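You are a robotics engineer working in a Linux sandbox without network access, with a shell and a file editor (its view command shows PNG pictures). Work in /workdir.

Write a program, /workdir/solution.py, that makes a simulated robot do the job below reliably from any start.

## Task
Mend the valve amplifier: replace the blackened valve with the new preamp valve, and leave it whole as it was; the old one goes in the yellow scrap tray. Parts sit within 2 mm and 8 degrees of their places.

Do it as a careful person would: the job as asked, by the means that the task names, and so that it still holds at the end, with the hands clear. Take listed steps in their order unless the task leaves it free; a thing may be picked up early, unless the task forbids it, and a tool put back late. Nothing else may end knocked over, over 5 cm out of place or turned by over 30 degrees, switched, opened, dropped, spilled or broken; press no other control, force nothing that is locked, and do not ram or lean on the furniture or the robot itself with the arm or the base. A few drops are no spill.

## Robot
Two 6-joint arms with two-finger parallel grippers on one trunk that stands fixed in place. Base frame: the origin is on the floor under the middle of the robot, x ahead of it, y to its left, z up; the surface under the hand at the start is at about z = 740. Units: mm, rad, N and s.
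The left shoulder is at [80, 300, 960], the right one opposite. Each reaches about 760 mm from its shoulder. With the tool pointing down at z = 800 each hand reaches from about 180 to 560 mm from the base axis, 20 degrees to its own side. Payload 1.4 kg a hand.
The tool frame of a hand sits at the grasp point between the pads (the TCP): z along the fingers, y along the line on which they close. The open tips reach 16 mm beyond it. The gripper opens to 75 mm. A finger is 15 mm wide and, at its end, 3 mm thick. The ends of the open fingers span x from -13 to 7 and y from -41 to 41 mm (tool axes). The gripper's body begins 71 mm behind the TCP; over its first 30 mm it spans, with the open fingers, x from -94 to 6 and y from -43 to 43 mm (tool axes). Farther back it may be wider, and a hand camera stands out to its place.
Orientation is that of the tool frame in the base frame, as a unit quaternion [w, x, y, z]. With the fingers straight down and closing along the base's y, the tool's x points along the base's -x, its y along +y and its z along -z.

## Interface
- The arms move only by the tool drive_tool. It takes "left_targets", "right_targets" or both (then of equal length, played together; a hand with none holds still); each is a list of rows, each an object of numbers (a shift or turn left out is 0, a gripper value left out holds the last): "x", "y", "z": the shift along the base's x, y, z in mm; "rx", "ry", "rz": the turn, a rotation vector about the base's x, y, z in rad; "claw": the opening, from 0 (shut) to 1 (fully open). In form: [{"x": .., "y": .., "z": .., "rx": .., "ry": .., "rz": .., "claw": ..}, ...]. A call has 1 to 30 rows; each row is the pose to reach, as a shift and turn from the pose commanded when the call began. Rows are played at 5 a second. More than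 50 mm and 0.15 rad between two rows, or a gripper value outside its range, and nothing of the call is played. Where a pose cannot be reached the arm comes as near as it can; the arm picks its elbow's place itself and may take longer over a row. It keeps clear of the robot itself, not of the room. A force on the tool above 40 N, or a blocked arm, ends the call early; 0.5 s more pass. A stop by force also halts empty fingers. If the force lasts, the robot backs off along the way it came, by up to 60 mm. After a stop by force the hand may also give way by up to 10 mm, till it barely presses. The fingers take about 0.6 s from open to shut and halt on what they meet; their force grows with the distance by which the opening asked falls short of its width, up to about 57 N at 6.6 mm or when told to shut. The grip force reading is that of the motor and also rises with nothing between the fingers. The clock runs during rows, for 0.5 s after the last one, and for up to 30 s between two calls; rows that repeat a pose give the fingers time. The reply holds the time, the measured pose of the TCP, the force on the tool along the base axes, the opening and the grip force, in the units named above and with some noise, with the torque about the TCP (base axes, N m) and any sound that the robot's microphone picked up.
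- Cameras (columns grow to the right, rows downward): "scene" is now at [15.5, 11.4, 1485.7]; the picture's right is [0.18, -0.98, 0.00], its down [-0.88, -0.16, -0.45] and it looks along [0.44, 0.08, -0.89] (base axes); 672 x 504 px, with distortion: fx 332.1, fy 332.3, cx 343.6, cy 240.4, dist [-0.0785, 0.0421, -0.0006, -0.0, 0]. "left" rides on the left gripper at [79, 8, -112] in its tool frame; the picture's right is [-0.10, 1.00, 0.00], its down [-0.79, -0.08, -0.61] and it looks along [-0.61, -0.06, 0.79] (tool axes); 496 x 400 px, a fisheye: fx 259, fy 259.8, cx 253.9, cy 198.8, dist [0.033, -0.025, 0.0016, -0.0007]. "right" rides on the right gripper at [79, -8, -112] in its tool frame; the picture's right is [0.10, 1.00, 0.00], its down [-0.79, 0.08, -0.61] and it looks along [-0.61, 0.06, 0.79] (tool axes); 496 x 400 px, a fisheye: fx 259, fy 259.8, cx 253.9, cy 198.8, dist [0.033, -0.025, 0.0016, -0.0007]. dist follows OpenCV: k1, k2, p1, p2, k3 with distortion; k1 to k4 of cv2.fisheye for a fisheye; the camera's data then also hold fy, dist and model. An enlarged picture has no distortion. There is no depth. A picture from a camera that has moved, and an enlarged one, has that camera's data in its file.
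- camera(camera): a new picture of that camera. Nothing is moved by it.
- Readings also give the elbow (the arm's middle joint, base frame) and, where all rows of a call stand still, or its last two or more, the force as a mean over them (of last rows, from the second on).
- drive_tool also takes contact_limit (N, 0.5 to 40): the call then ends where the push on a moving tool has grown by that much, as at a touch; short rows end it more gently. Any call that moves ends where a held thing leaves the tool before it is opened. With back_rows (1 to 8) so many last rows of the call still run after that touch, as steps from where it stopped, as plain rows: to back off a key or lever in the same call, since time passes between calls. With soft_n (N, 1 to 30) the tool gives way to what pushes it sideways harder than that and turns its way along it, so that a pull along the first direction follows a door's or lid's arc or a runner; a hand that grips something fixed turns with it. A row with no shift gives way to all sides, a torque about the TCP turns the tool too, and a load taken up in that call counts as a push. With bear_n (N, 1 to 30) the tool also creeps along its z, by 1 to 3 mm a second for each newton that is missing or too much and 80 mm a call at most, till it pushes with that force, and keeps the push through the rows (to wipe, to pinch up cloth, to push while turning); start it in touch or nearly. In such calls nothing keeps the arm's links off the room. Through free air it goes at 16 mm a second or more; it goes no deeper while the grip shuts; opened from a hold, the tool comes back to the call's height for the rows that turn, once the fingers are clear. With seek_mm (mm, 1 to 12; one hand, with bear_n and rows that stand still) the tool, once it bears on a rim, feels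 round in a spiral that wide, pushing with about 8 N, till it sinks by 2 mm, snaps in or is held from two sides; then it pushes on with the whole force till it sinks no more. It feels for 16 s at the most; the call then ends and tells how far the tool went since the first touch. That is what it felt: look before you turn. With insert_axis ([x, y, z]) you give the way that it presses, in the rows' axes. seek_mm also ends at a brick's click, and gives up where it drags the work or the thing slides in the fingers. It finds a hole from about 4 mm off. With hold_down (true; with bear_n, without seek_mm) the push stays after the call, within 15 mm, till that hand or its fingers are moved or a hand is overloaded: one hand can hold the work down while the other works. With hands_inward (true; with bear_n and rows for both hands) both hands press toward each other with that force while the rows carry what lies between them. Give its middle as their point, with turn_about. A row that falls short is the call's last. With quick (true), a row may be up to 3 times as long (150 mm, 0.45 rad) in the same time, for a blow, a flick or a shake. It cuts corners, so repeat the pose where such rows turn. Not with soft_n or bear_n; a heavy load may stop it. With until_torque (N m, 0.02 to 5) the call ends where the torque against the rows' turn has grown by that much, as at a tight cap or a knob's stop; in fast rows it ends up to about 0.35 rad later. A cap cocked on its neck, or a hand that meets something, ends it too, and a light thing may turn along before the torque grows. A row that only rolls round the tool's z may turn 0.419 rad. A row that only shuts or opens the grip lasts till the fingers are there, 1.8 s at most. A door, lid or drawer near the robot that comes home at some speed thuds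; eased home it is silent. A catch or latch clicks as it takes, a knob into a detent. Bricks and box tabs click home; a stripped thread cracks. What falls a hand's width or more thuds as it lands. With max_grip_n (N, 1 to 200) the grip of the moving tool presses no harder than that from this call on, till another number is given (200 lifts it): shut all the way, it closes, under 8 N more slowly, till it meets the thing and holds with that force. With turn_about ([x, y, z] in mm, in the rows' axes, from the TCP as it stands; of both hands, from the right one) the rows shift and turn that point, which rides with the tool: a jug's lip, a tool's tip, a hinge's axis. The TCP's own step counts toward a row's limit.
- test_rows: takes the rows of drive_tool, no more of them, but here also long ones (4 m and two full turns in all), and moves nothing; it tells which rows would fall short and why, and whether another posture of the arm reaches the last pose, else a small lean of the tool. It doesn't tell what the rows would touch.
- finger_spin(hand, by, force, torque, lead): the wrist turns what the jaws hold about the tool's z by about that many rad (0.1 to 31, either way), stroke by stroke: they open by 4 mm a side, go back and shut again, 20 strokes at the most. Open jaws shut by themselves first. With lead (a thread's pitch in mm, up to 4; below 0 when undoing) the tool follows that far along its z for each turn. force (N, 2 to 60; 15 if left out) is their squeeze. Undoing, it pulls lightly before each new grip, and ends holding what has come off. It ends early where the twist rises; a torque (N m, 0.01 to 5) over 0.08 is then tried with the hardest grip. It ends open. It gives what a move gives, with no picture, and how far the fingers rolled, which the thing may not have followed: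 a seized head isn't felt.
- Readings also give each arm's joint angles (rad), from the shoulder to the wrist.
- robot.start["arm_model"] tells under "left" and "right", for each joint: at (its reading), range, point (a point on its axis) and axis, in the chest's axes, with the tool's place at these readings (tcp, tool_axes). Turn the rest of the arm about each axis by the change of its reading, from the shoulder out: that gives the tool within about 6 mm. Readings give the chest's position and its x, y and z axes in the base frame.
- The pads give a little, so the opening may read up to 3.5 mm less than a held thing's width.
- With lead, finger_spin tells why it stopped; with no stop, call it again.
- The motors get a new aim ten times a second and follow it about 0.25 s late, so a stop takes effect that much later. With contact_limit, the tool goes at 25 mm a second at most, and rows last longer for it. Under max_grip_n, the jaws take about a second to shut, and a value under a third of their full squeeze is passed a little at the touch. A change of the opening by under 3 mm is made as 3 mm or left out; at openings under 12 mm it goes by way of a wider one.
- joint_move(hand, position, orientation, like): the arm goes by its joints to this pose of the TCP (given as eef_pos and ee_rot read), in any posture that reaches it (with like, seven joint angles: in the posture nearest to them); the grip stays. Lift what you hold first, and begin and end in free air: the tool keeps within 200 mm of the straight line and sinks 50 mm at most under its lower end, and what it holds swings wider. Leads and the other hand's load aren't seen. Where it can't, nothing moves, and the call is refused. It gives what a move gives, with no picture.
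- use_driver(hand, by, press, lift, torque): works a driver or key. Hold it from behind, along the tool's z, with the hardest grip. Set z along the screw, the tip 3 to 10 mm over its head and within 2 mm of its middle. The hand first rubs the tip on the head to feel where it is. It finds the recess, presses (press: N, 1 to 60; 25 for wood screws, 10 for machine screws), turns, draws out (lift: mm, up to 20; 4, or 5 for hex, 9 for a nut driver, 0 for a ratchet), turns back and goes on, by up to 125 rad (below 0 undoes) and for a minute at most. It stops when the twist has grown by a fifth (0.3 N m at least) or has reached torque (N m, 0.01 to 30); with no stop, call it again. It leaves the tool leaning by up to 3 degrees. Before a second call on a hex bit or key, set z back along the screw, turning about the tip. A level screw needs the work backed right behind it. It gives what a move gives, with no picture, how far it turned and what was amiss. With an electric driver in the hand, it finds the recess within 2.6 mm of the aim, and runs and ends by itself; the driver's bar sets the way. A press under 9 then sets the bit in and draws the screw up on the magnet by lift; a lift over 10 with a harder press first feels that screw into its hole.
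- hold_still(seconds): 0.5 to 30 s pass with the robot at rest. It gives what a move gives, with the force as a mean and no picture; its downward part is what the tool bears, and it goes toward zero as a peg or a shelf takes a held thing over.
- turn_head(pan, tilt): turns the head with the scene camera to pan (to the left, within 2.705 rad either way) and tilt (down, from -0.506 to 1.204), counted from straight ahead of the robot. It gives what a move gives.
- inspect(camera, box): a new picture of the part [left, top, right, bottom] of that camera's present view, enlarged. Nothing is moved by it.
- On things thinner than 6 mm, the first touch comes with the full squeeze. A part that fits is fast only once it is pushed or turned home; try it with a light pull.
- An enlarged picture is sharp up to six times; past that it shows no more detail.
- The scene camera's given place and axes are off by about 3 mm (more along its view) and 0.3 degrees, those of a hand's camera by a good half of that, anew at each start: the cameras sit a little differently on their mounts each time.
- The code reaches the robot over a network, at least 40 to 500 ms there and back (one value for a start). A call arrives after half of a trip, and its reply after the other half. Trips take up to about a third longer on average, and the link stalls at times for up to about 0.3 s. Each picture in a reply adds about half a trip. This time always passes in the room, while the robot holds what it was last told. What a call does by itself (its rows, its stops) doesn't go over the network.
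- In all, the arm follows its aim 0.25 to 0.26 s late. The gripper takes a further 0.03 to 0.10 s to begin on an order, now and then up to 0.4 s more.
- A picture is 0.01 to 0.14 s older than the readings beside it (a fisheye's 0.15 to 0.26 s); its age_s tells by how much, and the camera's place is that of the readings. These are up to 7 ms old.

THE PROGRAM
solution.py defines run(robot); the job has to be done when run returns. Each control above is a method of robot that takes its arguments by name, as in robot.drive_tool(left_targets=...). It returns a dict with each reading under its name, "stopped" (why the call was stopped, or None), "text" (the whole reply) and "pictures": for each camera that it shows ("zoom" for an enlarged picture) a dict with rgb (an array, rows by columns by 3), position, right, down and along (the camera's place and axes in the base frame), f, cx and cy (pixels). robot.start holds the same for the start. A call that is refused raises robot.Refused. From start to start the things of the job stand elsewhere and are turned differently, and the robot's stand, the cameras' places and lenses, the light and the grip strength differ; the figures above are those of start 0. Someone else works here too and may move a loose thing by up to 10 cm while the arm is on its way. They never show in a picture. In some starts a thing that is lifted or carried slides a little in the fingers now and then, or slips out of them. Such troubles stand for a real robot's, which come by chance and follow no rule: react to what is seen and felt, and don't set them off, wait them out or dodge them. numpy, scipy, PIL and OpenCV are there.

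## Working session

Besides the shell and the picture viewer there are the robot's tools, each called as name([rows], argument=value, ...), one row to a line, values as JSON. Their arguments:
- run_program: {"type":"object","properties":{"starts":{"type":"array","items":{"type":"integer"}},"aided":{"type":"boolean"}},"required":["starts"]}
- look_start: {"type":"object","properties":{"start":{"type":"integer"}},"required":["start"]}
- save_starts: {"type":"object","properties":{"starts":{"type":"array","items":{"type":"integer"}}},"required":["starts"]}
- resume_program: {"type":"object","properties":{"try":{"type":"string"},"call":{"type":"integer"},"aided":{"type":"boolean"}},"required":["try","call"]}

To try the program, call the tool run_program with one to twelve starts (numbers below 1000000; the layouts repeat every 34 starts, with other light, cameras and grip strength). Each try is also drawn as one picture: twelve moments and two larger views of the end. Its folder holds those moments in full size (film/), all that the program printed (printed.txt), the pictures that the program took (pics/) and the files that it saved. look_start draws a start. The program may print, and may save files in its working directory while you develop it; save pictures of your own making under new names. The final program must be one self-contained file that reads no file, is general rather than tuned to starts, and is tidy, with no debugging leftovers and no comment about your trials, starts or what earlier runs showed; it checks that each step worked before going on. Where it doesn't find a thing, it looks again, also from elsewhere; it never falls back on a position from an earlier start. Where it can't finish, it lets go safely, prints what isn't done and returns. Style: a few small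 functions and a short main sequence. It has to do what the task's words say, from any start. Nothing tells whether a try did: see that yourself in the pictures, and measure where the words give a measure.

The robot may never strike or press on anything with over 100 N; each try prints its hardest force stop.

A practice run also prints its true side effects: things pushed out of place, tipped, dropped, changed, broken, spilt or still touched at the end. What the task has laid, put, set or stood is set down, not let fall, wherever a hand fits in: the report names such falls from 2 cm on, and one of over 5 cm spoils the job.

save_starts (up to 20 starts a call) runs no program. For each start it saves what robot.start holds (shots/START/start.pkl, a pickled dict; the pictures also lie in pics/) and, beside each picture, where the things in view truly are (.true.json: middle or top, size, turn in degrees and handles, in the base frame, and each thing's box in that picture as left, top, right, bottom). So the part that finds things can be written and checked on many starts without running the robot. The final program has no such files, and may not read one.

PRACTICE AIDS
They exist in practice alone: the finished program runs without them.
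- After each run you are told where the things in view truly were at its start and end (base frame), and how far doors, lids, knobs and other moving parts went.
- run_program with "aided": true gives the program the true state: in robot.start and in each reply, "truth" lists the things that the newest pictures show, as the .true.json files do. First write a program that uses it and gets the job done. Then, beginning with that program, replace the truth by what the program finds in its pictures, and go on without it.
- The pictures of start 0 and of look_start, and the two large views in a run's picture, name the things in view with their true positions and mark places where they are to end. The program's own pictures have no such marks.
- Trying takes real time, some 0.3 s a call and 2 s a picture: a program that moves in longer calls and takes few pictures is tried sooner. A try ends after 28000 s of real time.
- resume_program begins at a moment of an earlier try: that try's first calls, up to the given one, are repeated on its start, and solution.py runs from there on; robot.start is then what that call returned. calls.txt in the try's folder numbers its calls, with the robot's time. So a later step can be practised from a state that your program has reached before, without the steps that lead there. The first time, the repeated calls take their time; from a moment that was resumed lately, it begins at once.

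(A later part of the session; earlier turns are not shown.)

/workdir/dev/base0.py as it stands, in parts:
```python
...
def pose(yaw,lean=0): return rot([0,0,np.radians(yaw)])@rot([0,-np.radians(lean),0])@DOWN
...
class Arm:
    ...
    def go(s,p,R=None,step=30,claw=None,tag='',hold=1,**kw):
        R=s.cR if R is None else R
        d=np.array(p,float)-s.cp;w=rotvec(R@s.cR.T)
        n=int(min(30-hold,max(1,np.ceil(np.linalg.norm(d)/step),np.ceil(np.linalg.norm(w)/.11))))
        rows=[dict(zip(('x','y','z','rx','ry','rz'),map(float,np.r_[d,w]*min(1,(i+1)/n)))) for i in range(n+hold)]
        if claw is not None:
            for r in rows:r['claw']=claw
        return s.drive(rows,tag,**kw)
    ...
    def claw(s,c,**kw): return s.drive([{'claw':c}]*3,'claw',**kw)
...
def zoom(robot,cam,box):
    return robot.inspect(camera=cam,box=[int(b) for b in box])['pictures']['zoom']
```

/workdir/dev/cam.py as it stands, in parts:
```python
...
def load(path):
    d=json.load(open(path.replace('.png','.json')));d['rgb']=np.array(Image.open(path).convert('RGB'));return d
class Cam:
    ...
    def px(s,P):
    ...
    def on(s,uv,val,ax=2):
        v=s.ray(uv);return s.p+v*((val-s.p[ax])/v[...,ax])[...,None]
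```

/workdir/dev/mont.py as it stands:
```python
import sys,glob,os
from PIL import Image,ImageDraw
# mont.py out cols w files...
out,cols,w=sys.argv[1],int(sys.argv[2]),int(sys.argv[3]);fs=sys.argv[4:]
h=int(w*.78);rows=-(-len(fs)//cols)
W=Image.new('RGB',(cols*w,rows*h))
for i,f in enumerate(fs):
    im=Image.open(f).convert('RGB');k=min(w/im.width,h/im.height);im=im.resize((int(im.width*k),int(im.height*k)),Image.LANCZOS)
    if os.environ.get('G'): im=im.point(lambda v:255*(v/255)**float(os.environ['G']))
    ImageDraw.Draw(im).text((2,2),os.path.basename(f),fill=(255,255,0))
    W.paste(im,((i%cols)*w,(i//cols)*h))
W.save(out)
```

View /workdir/pics/a.png

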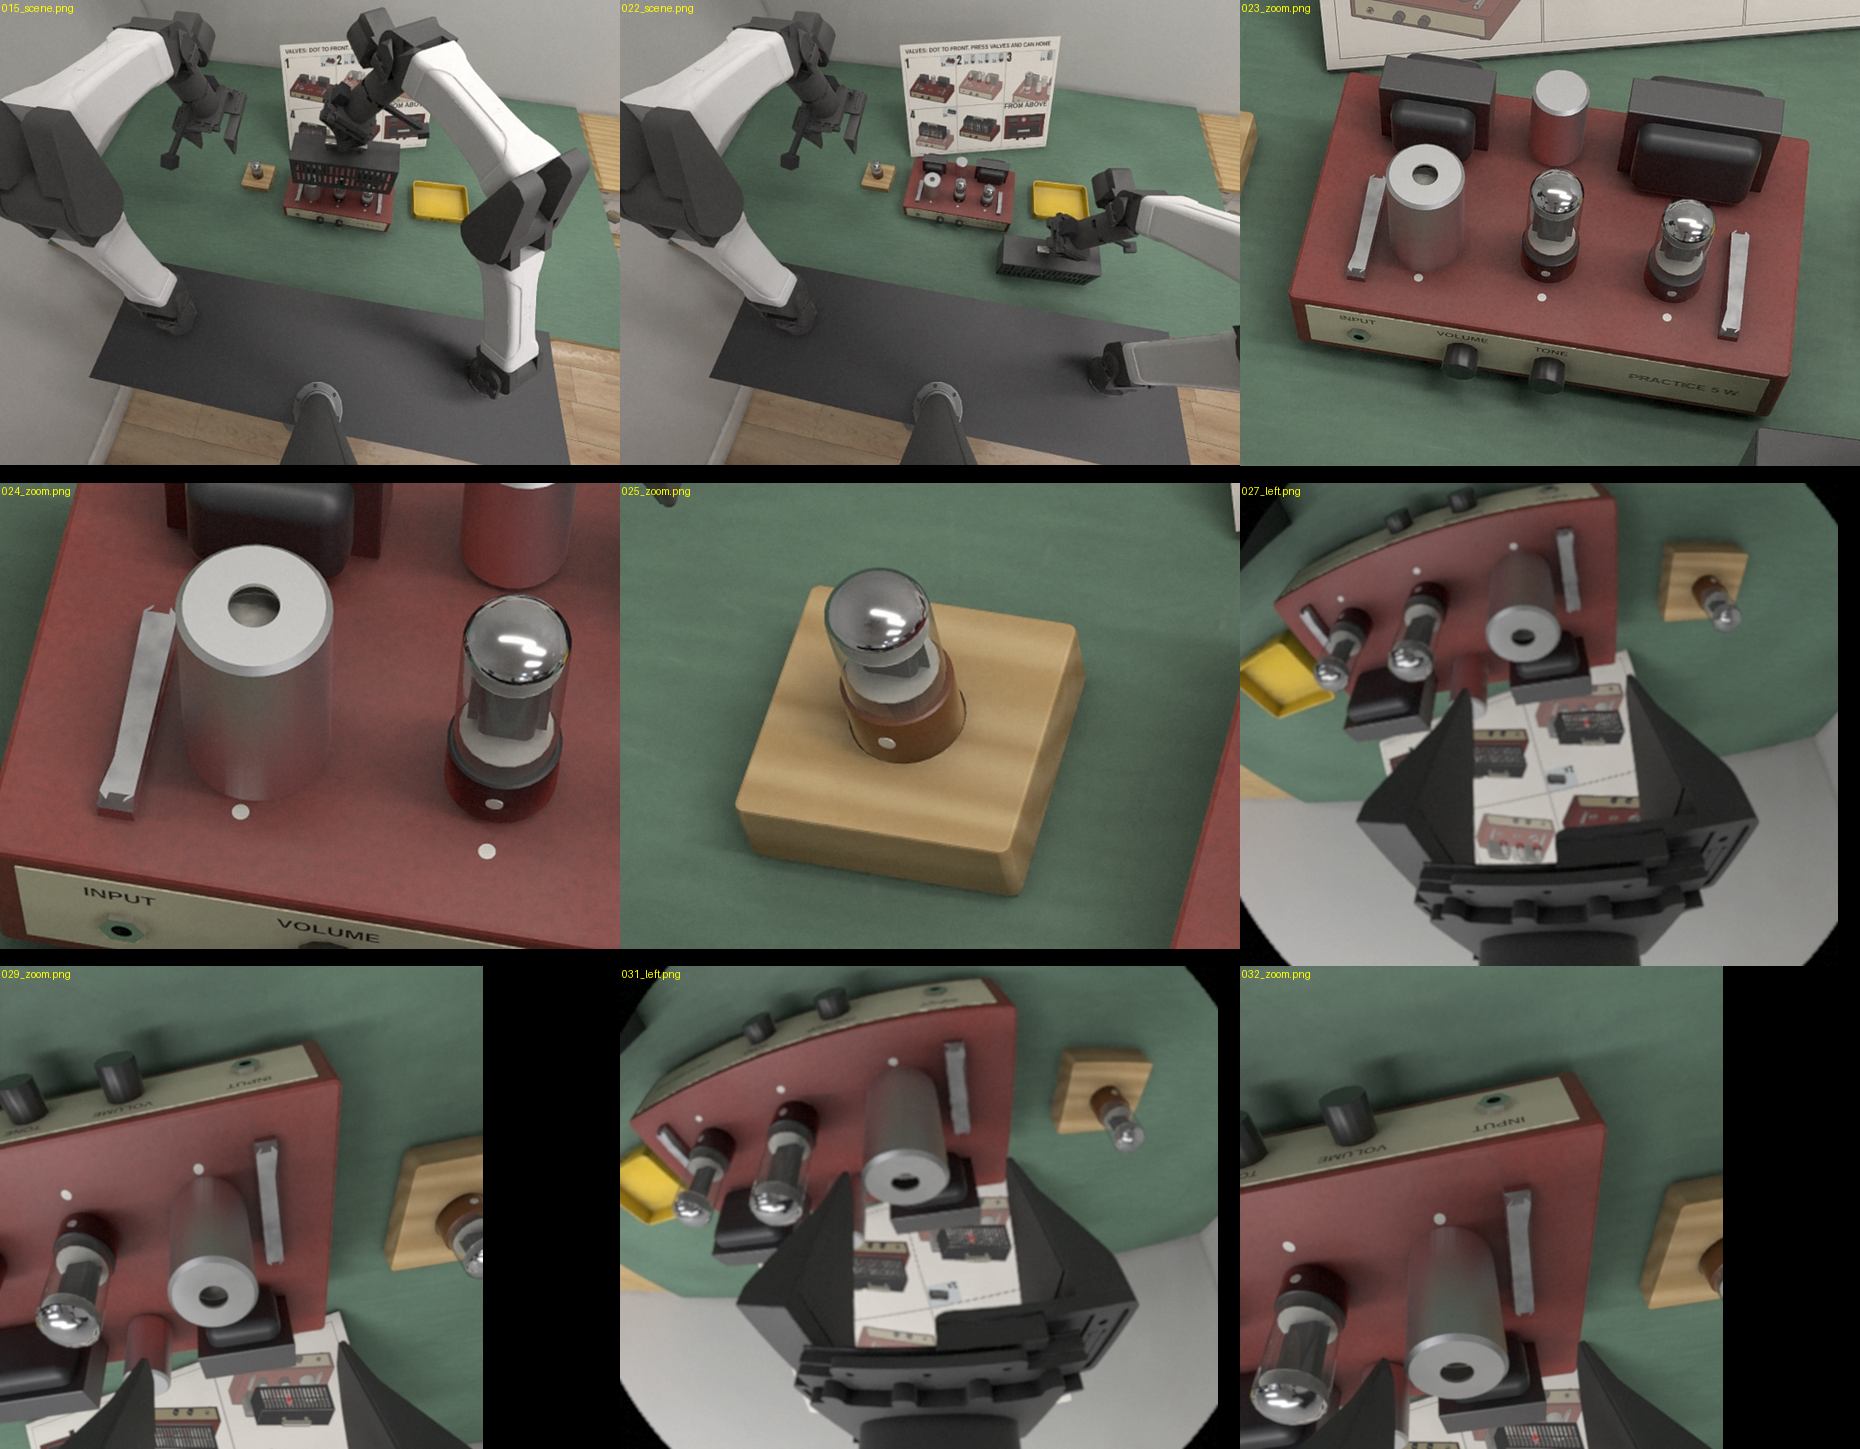

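```bash
cd /workdir; cat > dev/e3.py <<'E'
def run(robot):
    L=Arm(robot,'left');R=Arm(robot,'right')
    c=np.array([427,30,861])
    G=pose(0,25)
    L.cp=np.array([427,100,885.]);L.cR=G
    L.go([430,100,848],G,step=8)
    robot.camera(camera='left')
    zoom(robot,'scene',[295,155,440,262])
    L.claw(0,max_grip_n=30)
    robot.camera(camera='left')
    for i in range(4): L.go(L.cp+[0,0,6],step=2,tag='pull')
    L.go(L.cp+[0,0,55],step=5,tag='lift')
    robot.camera(camera='left')
    zoom(robot,'left',[130,0,378,200])
    zoom(robot,'scene',[295,155,440,262])
    L.go([300,130,927],step=15)
    L.go([300,130,805],step=15)
    L.go([300,130,775],step=3,contact_limit=6)
    robot.camera(camera='left')
    L.claw(1)
    L.go([300,130,900],step=15)
    L.go([430,100,900],G,step=15)
    L.go([430,100,842],G,step=10)
    robot.camera(camera='left')
    zoom(robot,'left',[170,30,330,200])
    L.claw(0,max_grip_n=30)
    for i in range(4): L.go(L.cp+[0,0,6],step=2,tag='pull')
    L.go(L.cp+[0,0,15],step=5,tag='lift')
    robot.camera(camera='left')
    zoom(robot,'left',[170,30,330,200])
    L.go(L.cp+[0,0,40],step=5,tag='lift')
    robot.camera(camera='left')
    zoom(robot,'left',[170,0,330,200])
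    L.go([330,200,921],step=15)
    zoom(robot,'scene',[310,180,380,235])
E
cat dev/base0.py dev/e3.py > solution.py
```

```text
(no output)
```

resume_program(try="004_start0", call=26, aided=true)

```text
start 0: the program ran to its end; ended at 103 s after 36 calls; force stops 0; side effects: va worn is still touched; va cage is still touched; picture: runs/005_start0/film.png
truly, at the start (base frame, mm): valve cage middle [427.0, 30.0, 861.0], turned -90.0 degrees; preamp valve middle [483.0, 269.0, 784.0], turned -90.0 degrees; power valve middle [427.0, 30.0, 833.0], turned -90.0 degrees; rectifier valve middle [427.0, -40.0, 829.0], turned -90.0 degrees; shield can middle [427.0, 100.0, 835.0], turned -90.0 degrees; yellow scrap tray top [492.0, -245.0, 744.0], turned -86.0 degrees; valve stand middle [483.0, 269.0, 752.0], turned -90.0 degrees; yellow scrap tray middle [492.0, -245.0, 755.0], turned -86.0 degrees; valve amplifier middle [450.0, 30.0, 800.0], turned -90.0 degrees; leaflet middle [729.0, 22.0, 873.0], turned -74.0 degrees
truly, at the end (base frame, mm): valve cage middle [299.0, -204.0, 800.0], turned -88.0 degrees; preamp valve middle [483.0, 269.0, 784.0], turned -90.0 degrees; power valve middle [427.0, 30.0, 833.0], turned -90.0 degrees; rectifier valve middle [427.0, -40.0, 829.0], turned -90.0 degrees; shield can middle [298.0, 151.0, 773.0], turned -93.0 degrees; blackened valve middle [324.0, 207.0, 903.0], turned -90.0 degrees; yellow scrap tray top [492.0, -245.0, 744.0], turned -86.0 degrees; yellow scrap tray middle [492.0, -245.0, 755.0], turned -86.0 degrees; valve stand middle [483.0, 269.0, 752.0], turned -90.0 degrees; valve amplifier middle [450.0, 30.0, 800.0], turned -90.0 degrees
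t 55.1 p [428.1  93.8 862.6] err [-1.9 -6.2 -3.4] [-1.16  0.76 -0.61] F [-0.1 -1.1 -3.1] T [-0.08, -0.02, -0.03] w 40.3 27.7 None []
left pull t 56.7 p [428.4  94.3 869. ] err [-1.6 -5.7 -3. ] [-1.27  0.51 -0.63] F [ 0.4 -1.5 -2.5] T [-0.03, -0.03, 0.0] w 40.3 27.7 None []
left lift t 60.0 p [427.5  97.  923.3] err [-2.5 -3.  -3.7] [-0.37  0.76 -0.43] F [-0.9 -0.8 -2. ] T [-0.05, -0.03, -0.04] w 40.3 27.8 None []
left  t 64.7 p [297.5 129.4 926. ] err [-2.5 -0.6 -1. ] [ 0.14  0.99 -1.14] F [ 2.5 -2.2  0.1] T [0.01, 0.01, -0.03] w 40.3 27.2 None []
left  t 67.7 p [295.1 130.6 804.8] err [-4.9  0.6 -0.2] [ 0.31  1.1  -0.87] F [-0.1  0.2  1.2] T [-0.02, 0.07, -0.03] w 40.3 27.6 None []
left  t 69.6 p [295.7 130.  795.1] err [-4.3  0.  20.1] [ 0.2   0.99 -0.9 ] F [-1.1  0.6  1.2] T [0.03, 0.08, -0.05] w 40.3 27.7 None []
left claw t 72.0 p [295.9 129.8 795.1] err [-4.1 -0.2 20.1] [ 0.31  0.87 -0.87] F [-0.7  0.8  0.6] T [0.03, 0.08, -0.04] w 74.9 0.0 None []
left  t 75.0 p [298.6 127.7 917.8] err [-1.4 -2.3 17.8] [ 0.11  0.63 -1.03] F [ 0.9  0.5 -2. ] T [-0.03, 0.0, -0.03] w 74.9 0.1 None []
left  t 78.1 p [429.3  98.8 921.3] err [-0.7 -1.2 21.3] [-0.14 -0.18  0.09] F [-4.9  2.4 -1. ] T [-0.02, -0.07, 0.06] w 74.9 0.1 None []
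left  t 80.4 p [426.9  99.7 863.6] err [-3.1 -0.3 21.6] [0.22 0.51 0.05] F [-0.6 -0.5  2.8] T [0.03, 0.03, 0.04] w 74.9 0.1 None []
left claw t 84.9 p [427.9  92.4 862.8] err [-2.1 -7.6 20.8] [-1.63  0.29 -0.6 ] F [-3.6 -0.2  0.2] T [-0.1, -0.01, 0.01] w 27.4 28.0 None []
left pull t 86.7 p [428.1  92.2 866.6] err [-1.9 -7.8 18.6] [-1.52  0.63 -0.57] F [-2.2 -1.2 -2.1] T [-0.07, -0.05, 0.01] w 27.4 27.9 None []
left pull t 88.5 p [428.5  92.4 870.8] err [-1.5 -7.6 16.8] [-1.54  0.51 -0.46] F [ 0.  -2.5 -3.4] T [-0.14, -0.05, 0.03] w 27.4 27.3 None []
left pull t 90.3 p [426.8  96.9 875.8] err [-3.2 -3.1 15.8] [-0.4   0.87 -0.32] F [ 0.1 -1.6 -3.3] T [-0.08, -0.03, 0.06] w 27.4 27.2 None []
left pull t 92.0 p [427.3  96.8 881.9] err [-2.7 -3.2 15.9] [-0.29  0.99 -0.3 ] F [ 0.5  0.6 -2.4] T [-0.11, -0.03, 0.02] w 27.4 27.6 None []
left lift t 93.7 p [427.4  96.8 897.3] err [-2.6 -3.2 16.3] [-0.31  0.76 -0.19] F [ 0.4 -0.5 -2.3] T [-0.05, -0.04, 0.02] w 27.4 27.7 None []
left lift t 97.5 p [428.1  96.3 937.1] err [-1.9 -3.7 16.1] [-0.29  0.87 -0.3 ] F [ 0.8 -0.4 -1.3] T [-0.04, 0.0, 0.01] w 27.4 27.7 None []
left  t 101.9 p [324.9 200.4 939.6] err [-5.1  0.4 18.6] [0.45 0.99 0.1 ] F [ 3.1 -1.8  1.3] T [0.01, -0.01, 0.05] w 27.4 27.7 None []
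```

```bash
cd /workdir; head -8 runs/005_start0/printed.txt | cut -c1-200; ls runs/005_start0/pics/*.png | xargs -n1 basename | tr '\n' ' '; G=0.8 python3 dev/mont.py pics/a.png 4 490 $(ls runs/005_start0/pics/*.png | tail -n 14 | grep -v scene| tail -n 12)
```

```text
left  t 45.3 p [426.7  99.7 849.2] err [-3.3 -0.3  1.2] [ 0.22  0.76 -1.01] F [-0.1 -1.2  1.1] T [0.03, 0.06, -0.05] w 74.9 0.0 None []
left claw t 49.4 p [427.6  91.6 848.7] err [-2.4 -8.4  0.7] [-1.89  0.74 -1.01] F [-2.4 -0.6  0. ] T [-0.08, -0.01, -0.03] w 40.7 27.7 None []
left pull t 51.7 p [428.   91.3 851.9] err [-2.  -8.7 -2.1] [-1.86  0.76 -1.12] F [-0.9 -1.6 -3.3] T [-0.1, -0.02, 0.0] w 40.3 28.0 None []
left pull t 53.4 p [427.9  91.9 857.2] err [-2.1 -8.1 -2.8] [-1.69  0.63 -0.84] F [ 0.3 -1.8 -1.8] T [-0.1, -0.01, 0.0] w 40.3 28.5 None []
left pull t 55.1 p [428.1  93.8 862.6] err [-1.9 -6.2 -3.4] [-1.16  0.76 -0.61] F [-0.1 -1.1 -3.1] T [-0.08, -0.02, -0.03] w 40.3 27.7 None []
left pull t 56.7 p [428.4  94.3 869. ] err [-1.6 -5.7 -3. ] [-1.27  0.51 -0.63] F [ 0.4 -1.5 -2.5] T [-0.03, -0.03, 0.0] w 40.3 27.7 None []
left lift t 60.0 p [427.5  97.  923.3] err [-2.5 -3.  -3.7] [-0.37  0.76 -0.43] F [-0.9 -0.8 -2. ] T [-0.05, -0.03, -0.04] w 40.3 27.8 None []
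left  t 64.7 p [297.5 129.4 926. ] err [-2.5 -0.6 -1. ] [ 0.14  0.99 -1.14] F [ 2.5 -2.2  0.1] T [0.01, 0.01, -0.03] w 40.3 27.2 None []
033_zoom.png 036_left.png 037_zoom.png 039_left.png 047_left.png 048_zoom.png 049_zoom.png 054_left.png 061_left.png 062_zoom.png 071_left.png 072_zoom.png 075_left.png 076_zoom.png 078_zoom.png 
```

View /workdir/pics/a.png

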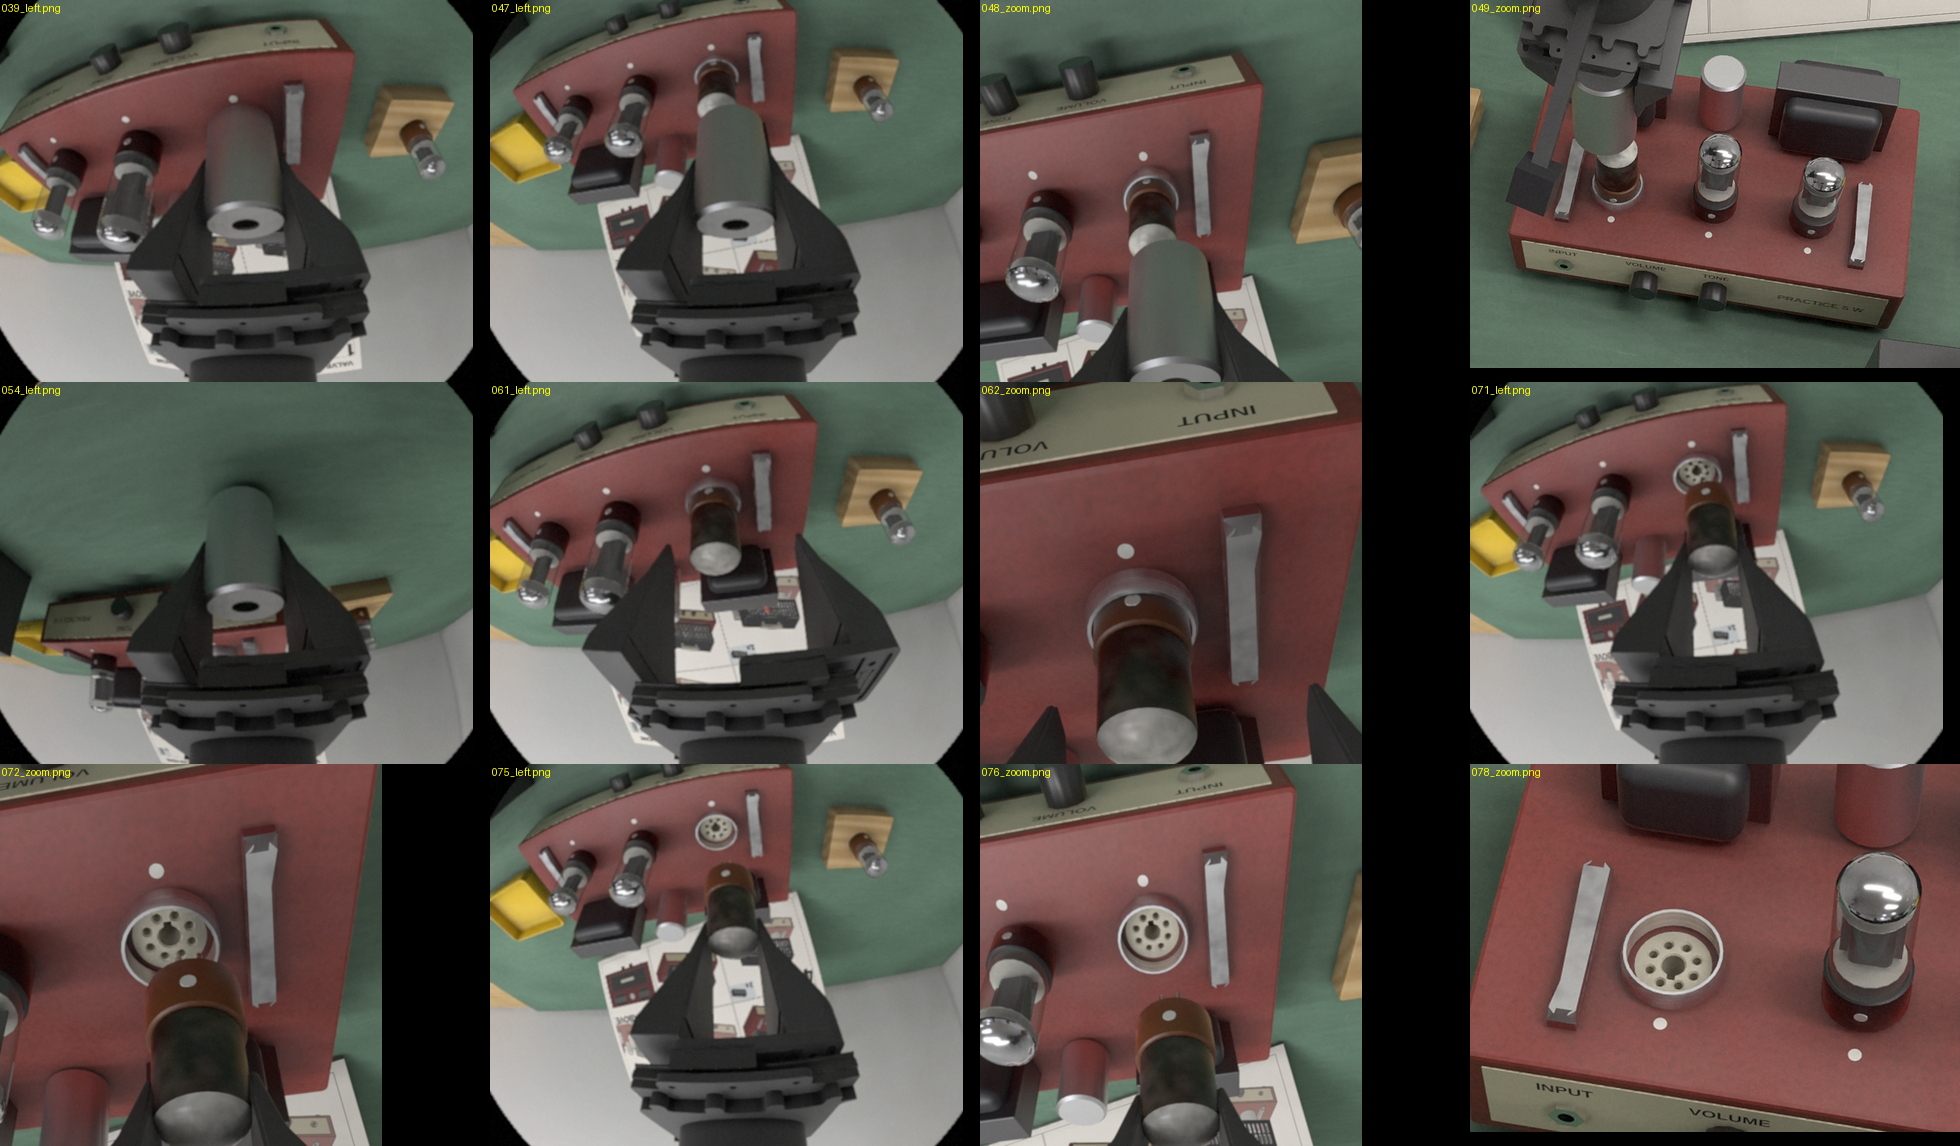

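```bash
cd /workdir; cat > dev/t.py <<'E'
from cam import *
import pickle
ims=[]
for s in range(20):
    st=pickle.load(open(f'/workdir/shots/{s}/start.pkl','rb'))
    T={t['name']:t for t in json.load(open(f'/workdir/shots/{s}/pics/000_scene.true.json'))['things'] if 'centre' in t}
    c=Cam(st['pictures']['scene']);o=np.array(T['valve cage']['centre'])-[0,0,59]
    pts={'red':o+[0,128,0],'green':o+[-130,0,-62],'cream':o+[-50,-55,-28],'cage':o+[-20,-60,94],'wood':np.array(T['valve stand']['centre'])+[-27,-20,12],'yellow':np.array(T['yellow scrap tray']['centre'])+[0,0,-11]}
    print(s,' '.join(f'{k} {cv2.getRectSubPix(c.rgb,(1,1),tuple(map(float,c.px(p))))[0,0]}' for k,p in pts.items()), st['pictures']['left']['f'],st['pictures']['left']['rgb'].shape)
    ims.append(st['pictures']['left']['rgb'])
W=Image.new('RGB',(5*397,4*320))
for i,im in enumerate(ims):W.paste(Image.fromarray(im).resize((397,320)),((i%5)*397,(i//5)*320))
W.save('/workdir/pics/a.png')
E
cd dev; python3 t.py
```

```text
0 red [60 36 33] green [68 85 70] cream [80 78 61] cage [64 64 62] wood [135 107  70] yellow [166 132  35] 259.0 (400, 496, 3)
1 red [29 23 21] green [ 83 100  80] cream [94 87 65] cage [80 77 71] wood [142 112  72] yellow [198 153  43] 259.0 (400, 496, 3)
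2 red [87 55 49] green [ 92 115  91] cream [80 81 58] cage [88 83 79] wood [166 132  81] yellow [234 191  60] 259.0 (400, 496, 3)
3 red [61 43 45] green [69 91 83] cream [42 48 37] cage [71 73 79] wood [124 105  77] yellow [142 117  41] 259.0 (400, 496, 3)
4 red [57 39 38] green [67 86 79] cream [61 64 50] cage [66 65 71] wood [135 113  83] yellow [171 140  53] 259.0 (400, 496, 3)
5 red [24 19 20] green [74 95 81] cream [77 78 62] cage [74 73 74] wood [119  97  66] yellow [176 144  49] 259.0 (400, 496, 3)
6 red [89 57 55] green [ 84 105  88] cream [69 70 54] cage [86 83 82] wood [183 150 102] yellow [179 143  39] 259.0 (400, 496, 3)
7 red [23 24 21] green [ 83 104  85] cream [73 72 55] cage [77 75 76] wood [147 113  77] yellow [203 160  51] 259.0 (400, 496, 3)
8 red [45 29 27] green [70 87 73] cream [47 50 39] cage [80 77 77] wood [140 111  77] yellow [148 114  34] 259.0 (400, 496, 3)
9 red [71 44 45] green [72 91 81] cream [56 58 45] cage [70 69 73] wood [135 108  76] yellow [166 134  47] 259.0 (400, 496, 3)
10 red [80 41 37] green [82 94 70] cream [86 77 58] cage [80 69 64] wood [150 105  61] yellow [188 138  37] 259.0 (400, 496, 3)
11 red [64 38 38] green [77 94 82] cream [86 82 67] cage [71 68 69] wood [162 128  91] yellow [202 158  48] 259.0 (400, 496, 3)
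12 red [59 41 41] green [63 82 73] cream [51 57 45] cage [67 67 70] wood [119  97  65] yellow [137 111  33] 259.0 (400, 496, 3)
13 red [13 15 13] green [61 77 64] cream [50 49 37] cage [65 62 64] wood [100  76  48] yellow [139 110  40] 259.0 (400, 496, 3)
14 red [70 47 45] green [68 90 76] cream [66 68 56] cage [72 69 74] wood [137 110  75] yellow [175 142  43] 259.0 (400, 496, 3)
15 red [30 20 18] green [70 86 69] cream [73 69 54] cage [73 68 65] wood [134 102  66] yellow [180 138  38] 259.0 (400, 496, 3)
16 red [60 38 34] green [80 97 78] cream [77 77 58] cage [78 72 70] wood [137 105  69] yellow [186 145  44] 259.0 (400, 496, 3)
17 red [56 36 33] green [75 90 71] cream [68 66 51] cage [69 65 61] wood [141 110  72] yellow [187 146  41] 259.0 (400, 496, 3)
18 red [49 30 28] green [102 120 102] cream [70 66 50] cage [105  96  97] wood [169 127  84] yellow [212 160  53] 259.0 (400, 496, 3)
19 red [22 21 15] green [84 92 70] cream [79 70 49] cage [85 72 67] wood [144 102  63] yellow [218 157  43] 259.0 (400, 496, 3)
```

View /workdir/pics/a.png

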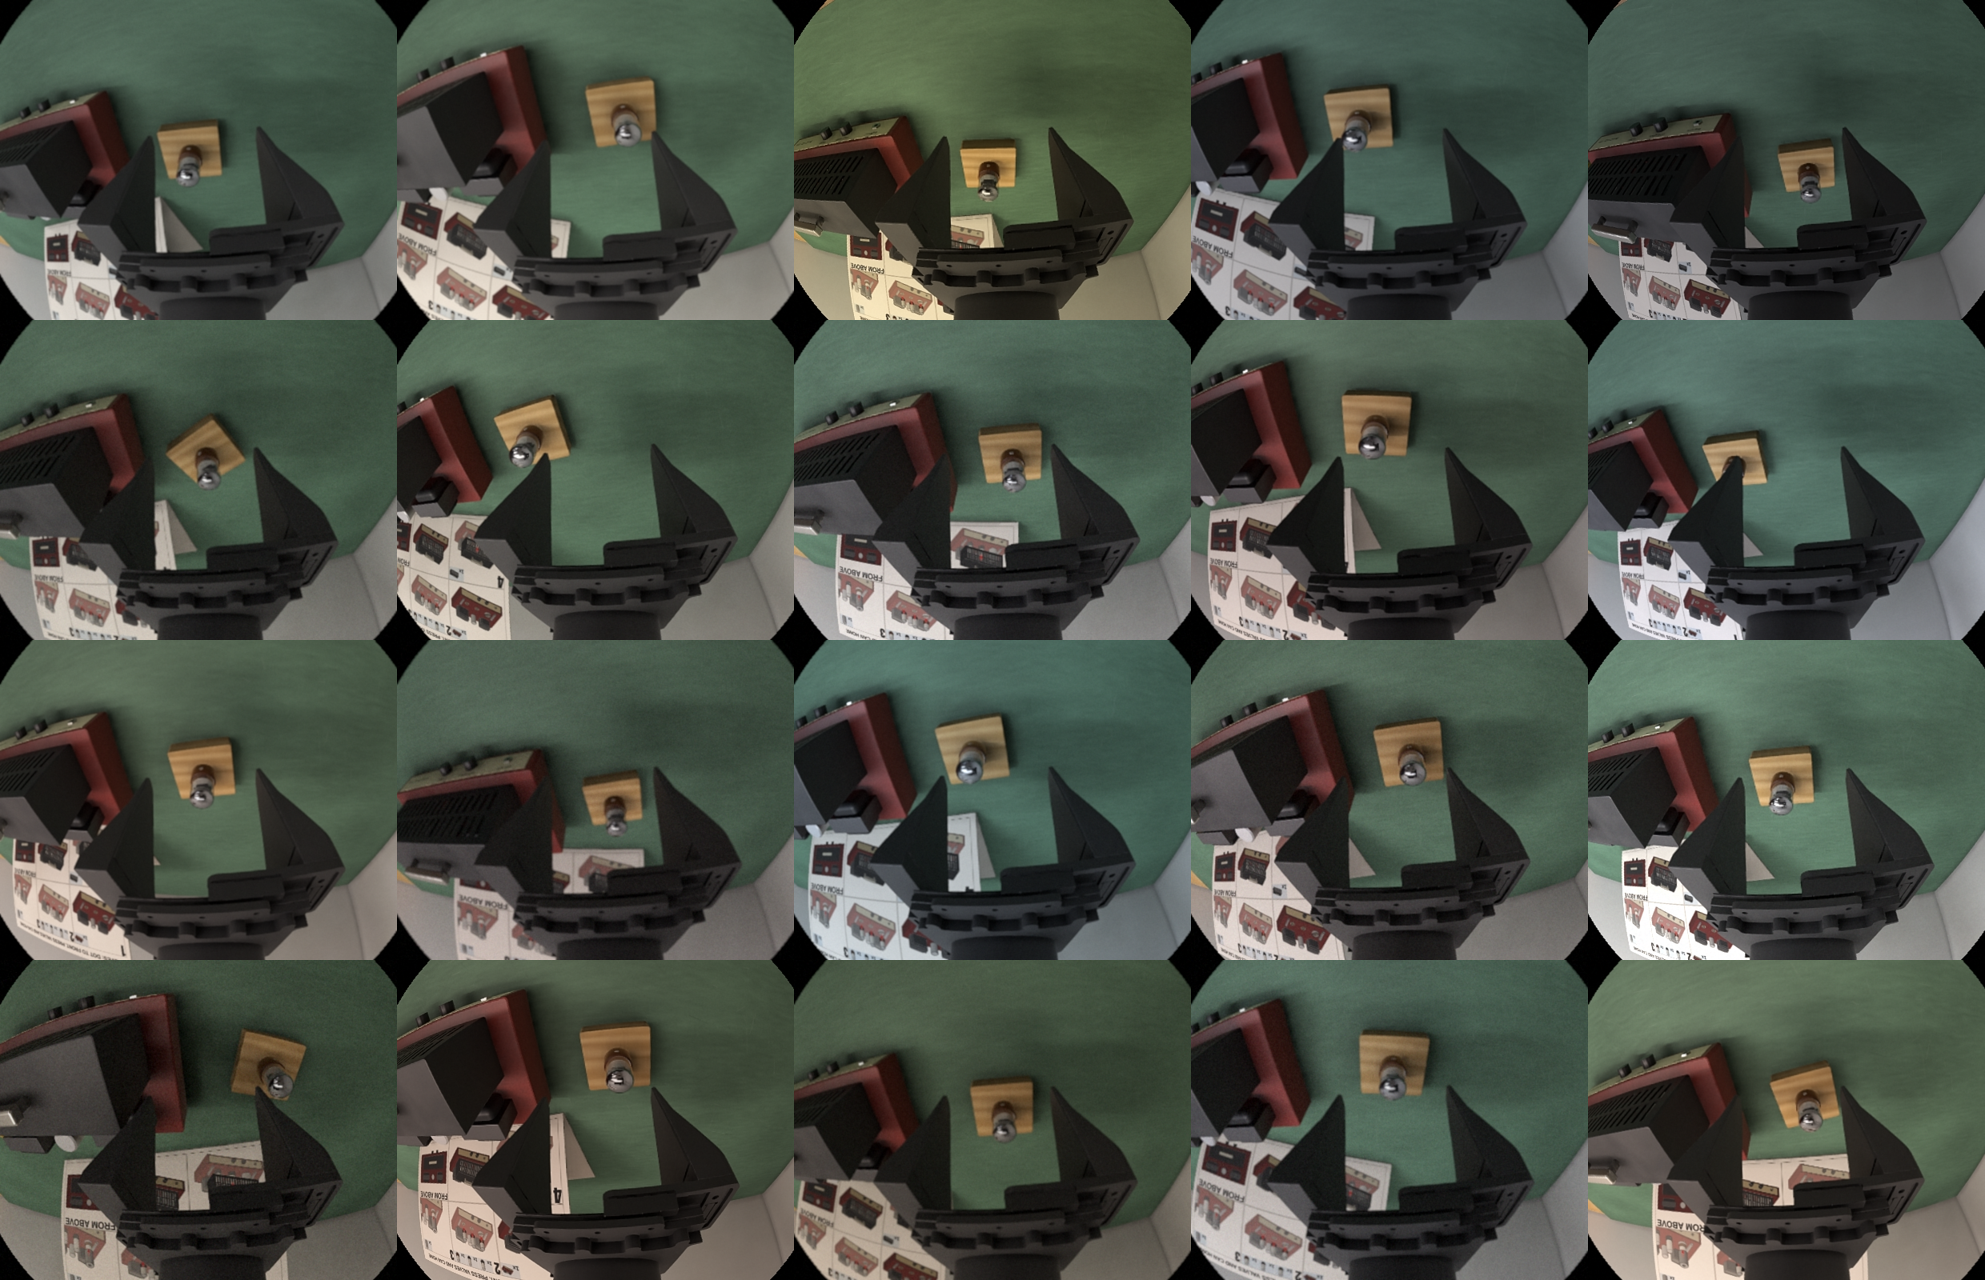

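```bash
cd /workdir; cat > dev/t.py <<'E'
from cam import *
from scipy.optimize import least_squares
def rect(c,z,x0,x1,y0,y1,k,axis=2):
    xs=np.arange(x1,x0,-1/k);ys=np.arange(y1,y0,-1/k)
    X,Y=np.meshgrid(xs,ys,indexing='ij')
    P=np.stack([X,Y,0*X+z],-1) if axis==2 else np.stack([0*X+z,Y,X],-1)
    uv=c.px(P+O).astype(np.float32)
    im=cv2.remap(c.rgb,uv[...,0],uv[...,1],cv2.INTER_CUBIC);im=(255*(im/255)**.7).astype(np.uint8)
    for x in range(int(np.ceil(x0/10))*10,int(x1),10):
        v=int((x1-x)*k);cv2.line(im,(0,v),(14,v),(255,255,0));cv2.putText(im,str(x),(16,v+4),0,.35,(255,255,0))
        for y in range(int(np.ceil(y0/10))*10,int(y1),10): cv2.circle(im,(int((y1-y)*k),v),1,(0,255,255),-1)
    for y in range(int(np.ceil(y0/20))*20,int(y1),20):
        u=int((y1-y)*k);cv2.putText(im,str(y),(u-10,12),0,.35,(255,255,0))
    return im
O=np.array([427,30,802.])
c=Cam(load('/workdir/runs/004_start0/pics/023_zoom.png'))
k=672/620
d=(np.array([[1418,278],[1542,297],[1667,317]])-[1240,0])*k
print(c.on(d,802)-O)
c.p+=[-3.2,0.5,0]
a=rect(c,0,-60,120,-150,150,4)
b=rect(c,-50,-70,10,-150,150,4,0)
Image.fromarray(np.vstack([a,b])).save('/workdir/pics/a.png')
E
cd dev; python3 t.py
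```

```text
[[-21.38  70.48   0.  ]
 [-20.77   0.12   0.  ]
 [-20.7  -69.88   0.  ]]
```

View /workdir/pics/a.png

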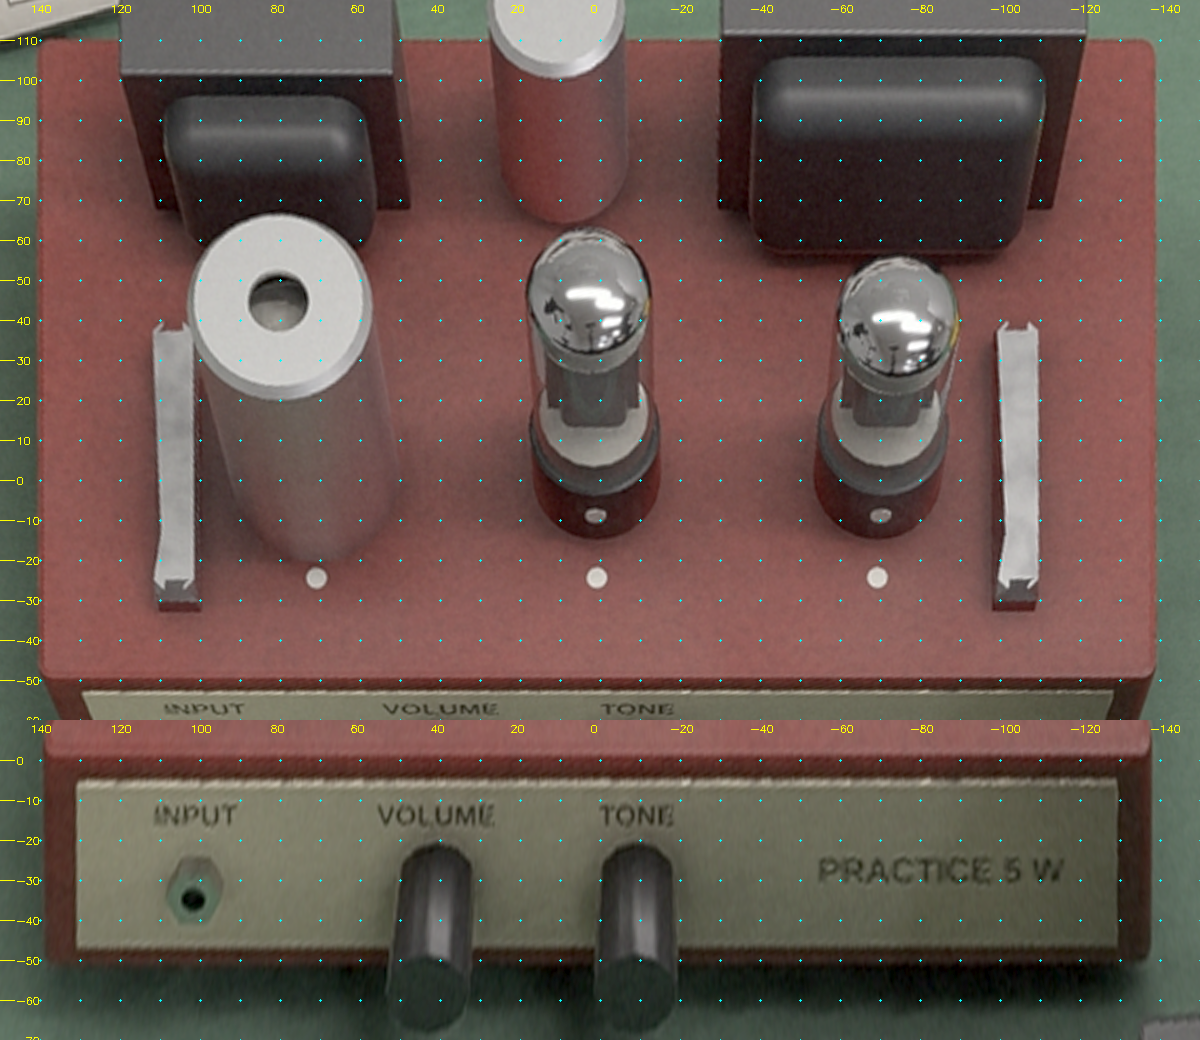

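```bash
cd /workdir; cat > dev/p1_geom.py <<'E'
from collections import namedtuple

import cv2
import numpy as np
from scipy.ndimage import gaussian_filter1d, map_coordinates, maximum_filter1d
from scipy.spatial.transform import Rotation

X, Y, Z = np.eye(3)
DEG = np.pi / 180


# ---------------------------------------------------------------- poses (4 x 4, mm)

def unit(v):
    return v / (np.linalg.norm(v, axis=-1, keepdims=True) + 1e-12)


def pose(position=(0, 0, 0), turn=(0, 0, 0)):
    T = np.eye(4)
    T[:3, :3] = Rotation.from_rotvec(turn).as_matrix()
    T[:3, 3] = position
    return T


def shift(x=0, y=0, z=0):
    return pose((x, y, z))


def spin(axis, degrees):
    return pose(turn=axis * degrees * DEG)


def apply(T, points):
    return np.asarray(points, float) @ T[:3, :3].T + T[:3, 3]


def gap(A, B):
    """Shift and rotation vector that lead from pose A to pose B."""
    return np.r_[B[:3, 3] - A[:3, 3], Rotation.from_matrix(B[:3, :3] @ A[:3, :3].T).as_rotvec()]


def moved(T, step, pivot=None):
    pivot = T[:3, 3] if pivot is None else pivot
    return pose(pivot + step[:3], step[3:]) @ pose(-pivot) @ T


def heading_of(T):
    return np.arctan2(T[1, 0], T[0, 0]) / DEG


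inv = np.linalg.inv
E
cat > dev/p2_vis.py <<'E'


# ---------------------------------------------------------------- pictures and model fitting

class View:
    """A picture, colour-balanced on the green mat, with its camera model."""

    def __init__(self, picture, gain=None):
        rgb = picture["rgb"].astype(np.float32)
        if gain is None:
            r, g, b = rgb.reshape(-1, 3).T
            mat = (g > 1.08 * r) & (g > b) & (g > 45)
            gain = COLOUR["mat"] / np.median(rgb.reshape(-1, 3)[mat], axis=0) if mat.sum() > 500 else np.ones(3)
        self.gain, self.rgb = gain, (rgb * gain).astype(np.float32)
        self.size = np.array(rgb.shape[1::-1])
        self.eye = np.array(picture["position"], float)
        self.axes = Rotation.from_matrix(np.transpose([picture[k] for k in ("right", "down", "along")])).as_matrix()
        self.f = np.array([picture["f"], picture.get("fy", picture["f"])])
        self.centre = np.array([picture["cx"], picture["cy"]])
        self.dist = np.array(picture.get("dist", np.zeros(5)), float)
        self.fisheye = picture.get("model") == "fisheye"

    def project(self, points):
        x, y, z = np.moveaxis((np.asarray(points, float) - self.eye) @ self.axes, -1, 0)
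        k = self.dist
        if self.fisheye:
            r = np.hypot(x, y) + 1e-9
            angle = np.arctan2(r, z)
            scale = angle * np.polyval([*k[::-1], 1], angle ** 2) / r
            return np.stack([x * scale, y * scale], -1) * self.f + self.centre
        x, y = x / np.maximum(z, 1), y / np.maximum(z, 1)
        r = x * x + y * y
        scale = np.polyval([k[4], k[1], k[0], 1], r) + 2 * k[2] * y + 2 * k[3] * x
        return np.stack([x * scale + k[3] * r, y * scale + k[2] * r], -1) * self.f + self.centre

    def inside(self, pixels, margin=3):
        return ((pixels > margin) & (pixels < self.size - 1 - margin)).all(-1)

    def colours(self, pixels):
        return np.stack([map_coordinates(self.rgb[..., c], [pixels[..., 1], pixels[..., 0]], order=1, mode="nearest")
                         for c in range(3)], -1)


class Solid:
    """A box or an upright cylinder of a model; one that is not traced only hides what lies behind it."""

    def __init__(self, low, high, colour, rounding=0.0, circular=False, traced=True):
        self.low, self.high = np.minimum(low, high).astype(float), np.maximum(low, high).astype(float)
        self.middle, self.half = (self.low + self.high) / 2, (self.high - self.low) / 2
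        self.colour, self.rounding, self.circular, self.traced = COLOUR[colour], rounding, circular, traced

    def distance(self, eye, rays):
        """How far along each ray the solid begins (inf for a miss)."""
        with np.errstate(all="ignore"):
            a, b = (self.low - eye) / rays, (self.high - eye) / rays
            near, far = np.minimum(a, b).max(-1), np.maximum(a, b).min(-1)
            if self.circular:
                offset, flat = (eye - self.middle)[:2], (rays[:, :2] ** 2).sum(-1)
                mid = -rays[:, :2] @ offset / flat
                reach = np.sqrt(mid ** 2 - (offset @ offset - self.half[0] ** 2) / flat)
                near, far = np.maximum(near, mid - reach), np.minimum(far, mid + reach)
            return np.where((near <= far) & (near > 0), near, np.inf)

    def outline(self, eye, spacing):
        """Points of the outline as seen from the eye, and the outward direction at each."""
        half, lines = np.maximum(self.half - self.rounding, 0), []

        def line(middle, axis, length):
            count = int(2 * length / spacing)
            return middle + np.outer((np.arange(count) - (count - 1) / 2) * spacing, axis), np.tile(axis, (count, 1))

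        if self.circular:
            angles = np.linspace(0, 2 * np.pi, max(10, int(2 * np.pi * half[0] / spacing)), endpoint=False)
            radial = np.stack([np.cos(angles), np.sin(angles), 0 * angles], -1)
            lines += [(half[0] * radial + end * half[2] * Z, np.cross(Z, radial)) for end in (-1, 1)]
            toward = (eye - self.middle) * (1, 1, 0)
            opening = np.arccos(min(1, self.half[0] / np.linalg.norm(toward)))
            lines += [line(apply(pose(turn=side * opening * Z), unit(toward) * half[0]), Z, half[2]) for side in (-1, 1)]
        else:
            for i in range(3):
                axis, u, v = np.roll(np.eye(3), -i, 0)
                lines += [line((a * u + b * v) * half, axis, half[i] - 1) for a in (-1, 1) for b in (-1, 1)]
        points, along = (np.vstack(part) for part in zip(*lines))
        out = unit(np.cross(along, points + self.middle - eye))
        out *= np.sign((out * points).sum(-1))[:, None]
        points = points + self.middle
        keep = np.isinf(self.distance(eye, unit(points + (self.rounding + 0.05) * out - eye)))
        if self.rounding:
            core = Solid(self.middle - half, self.middle + half, "mat", circular=self.circular)
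            keep = np.isinf(core.distance(eye, unit(points + 0.05 * out - eye)))
        return (points + self.rounding * out)[keep], out[keep]
E
echo
```

```text
(no output)
```

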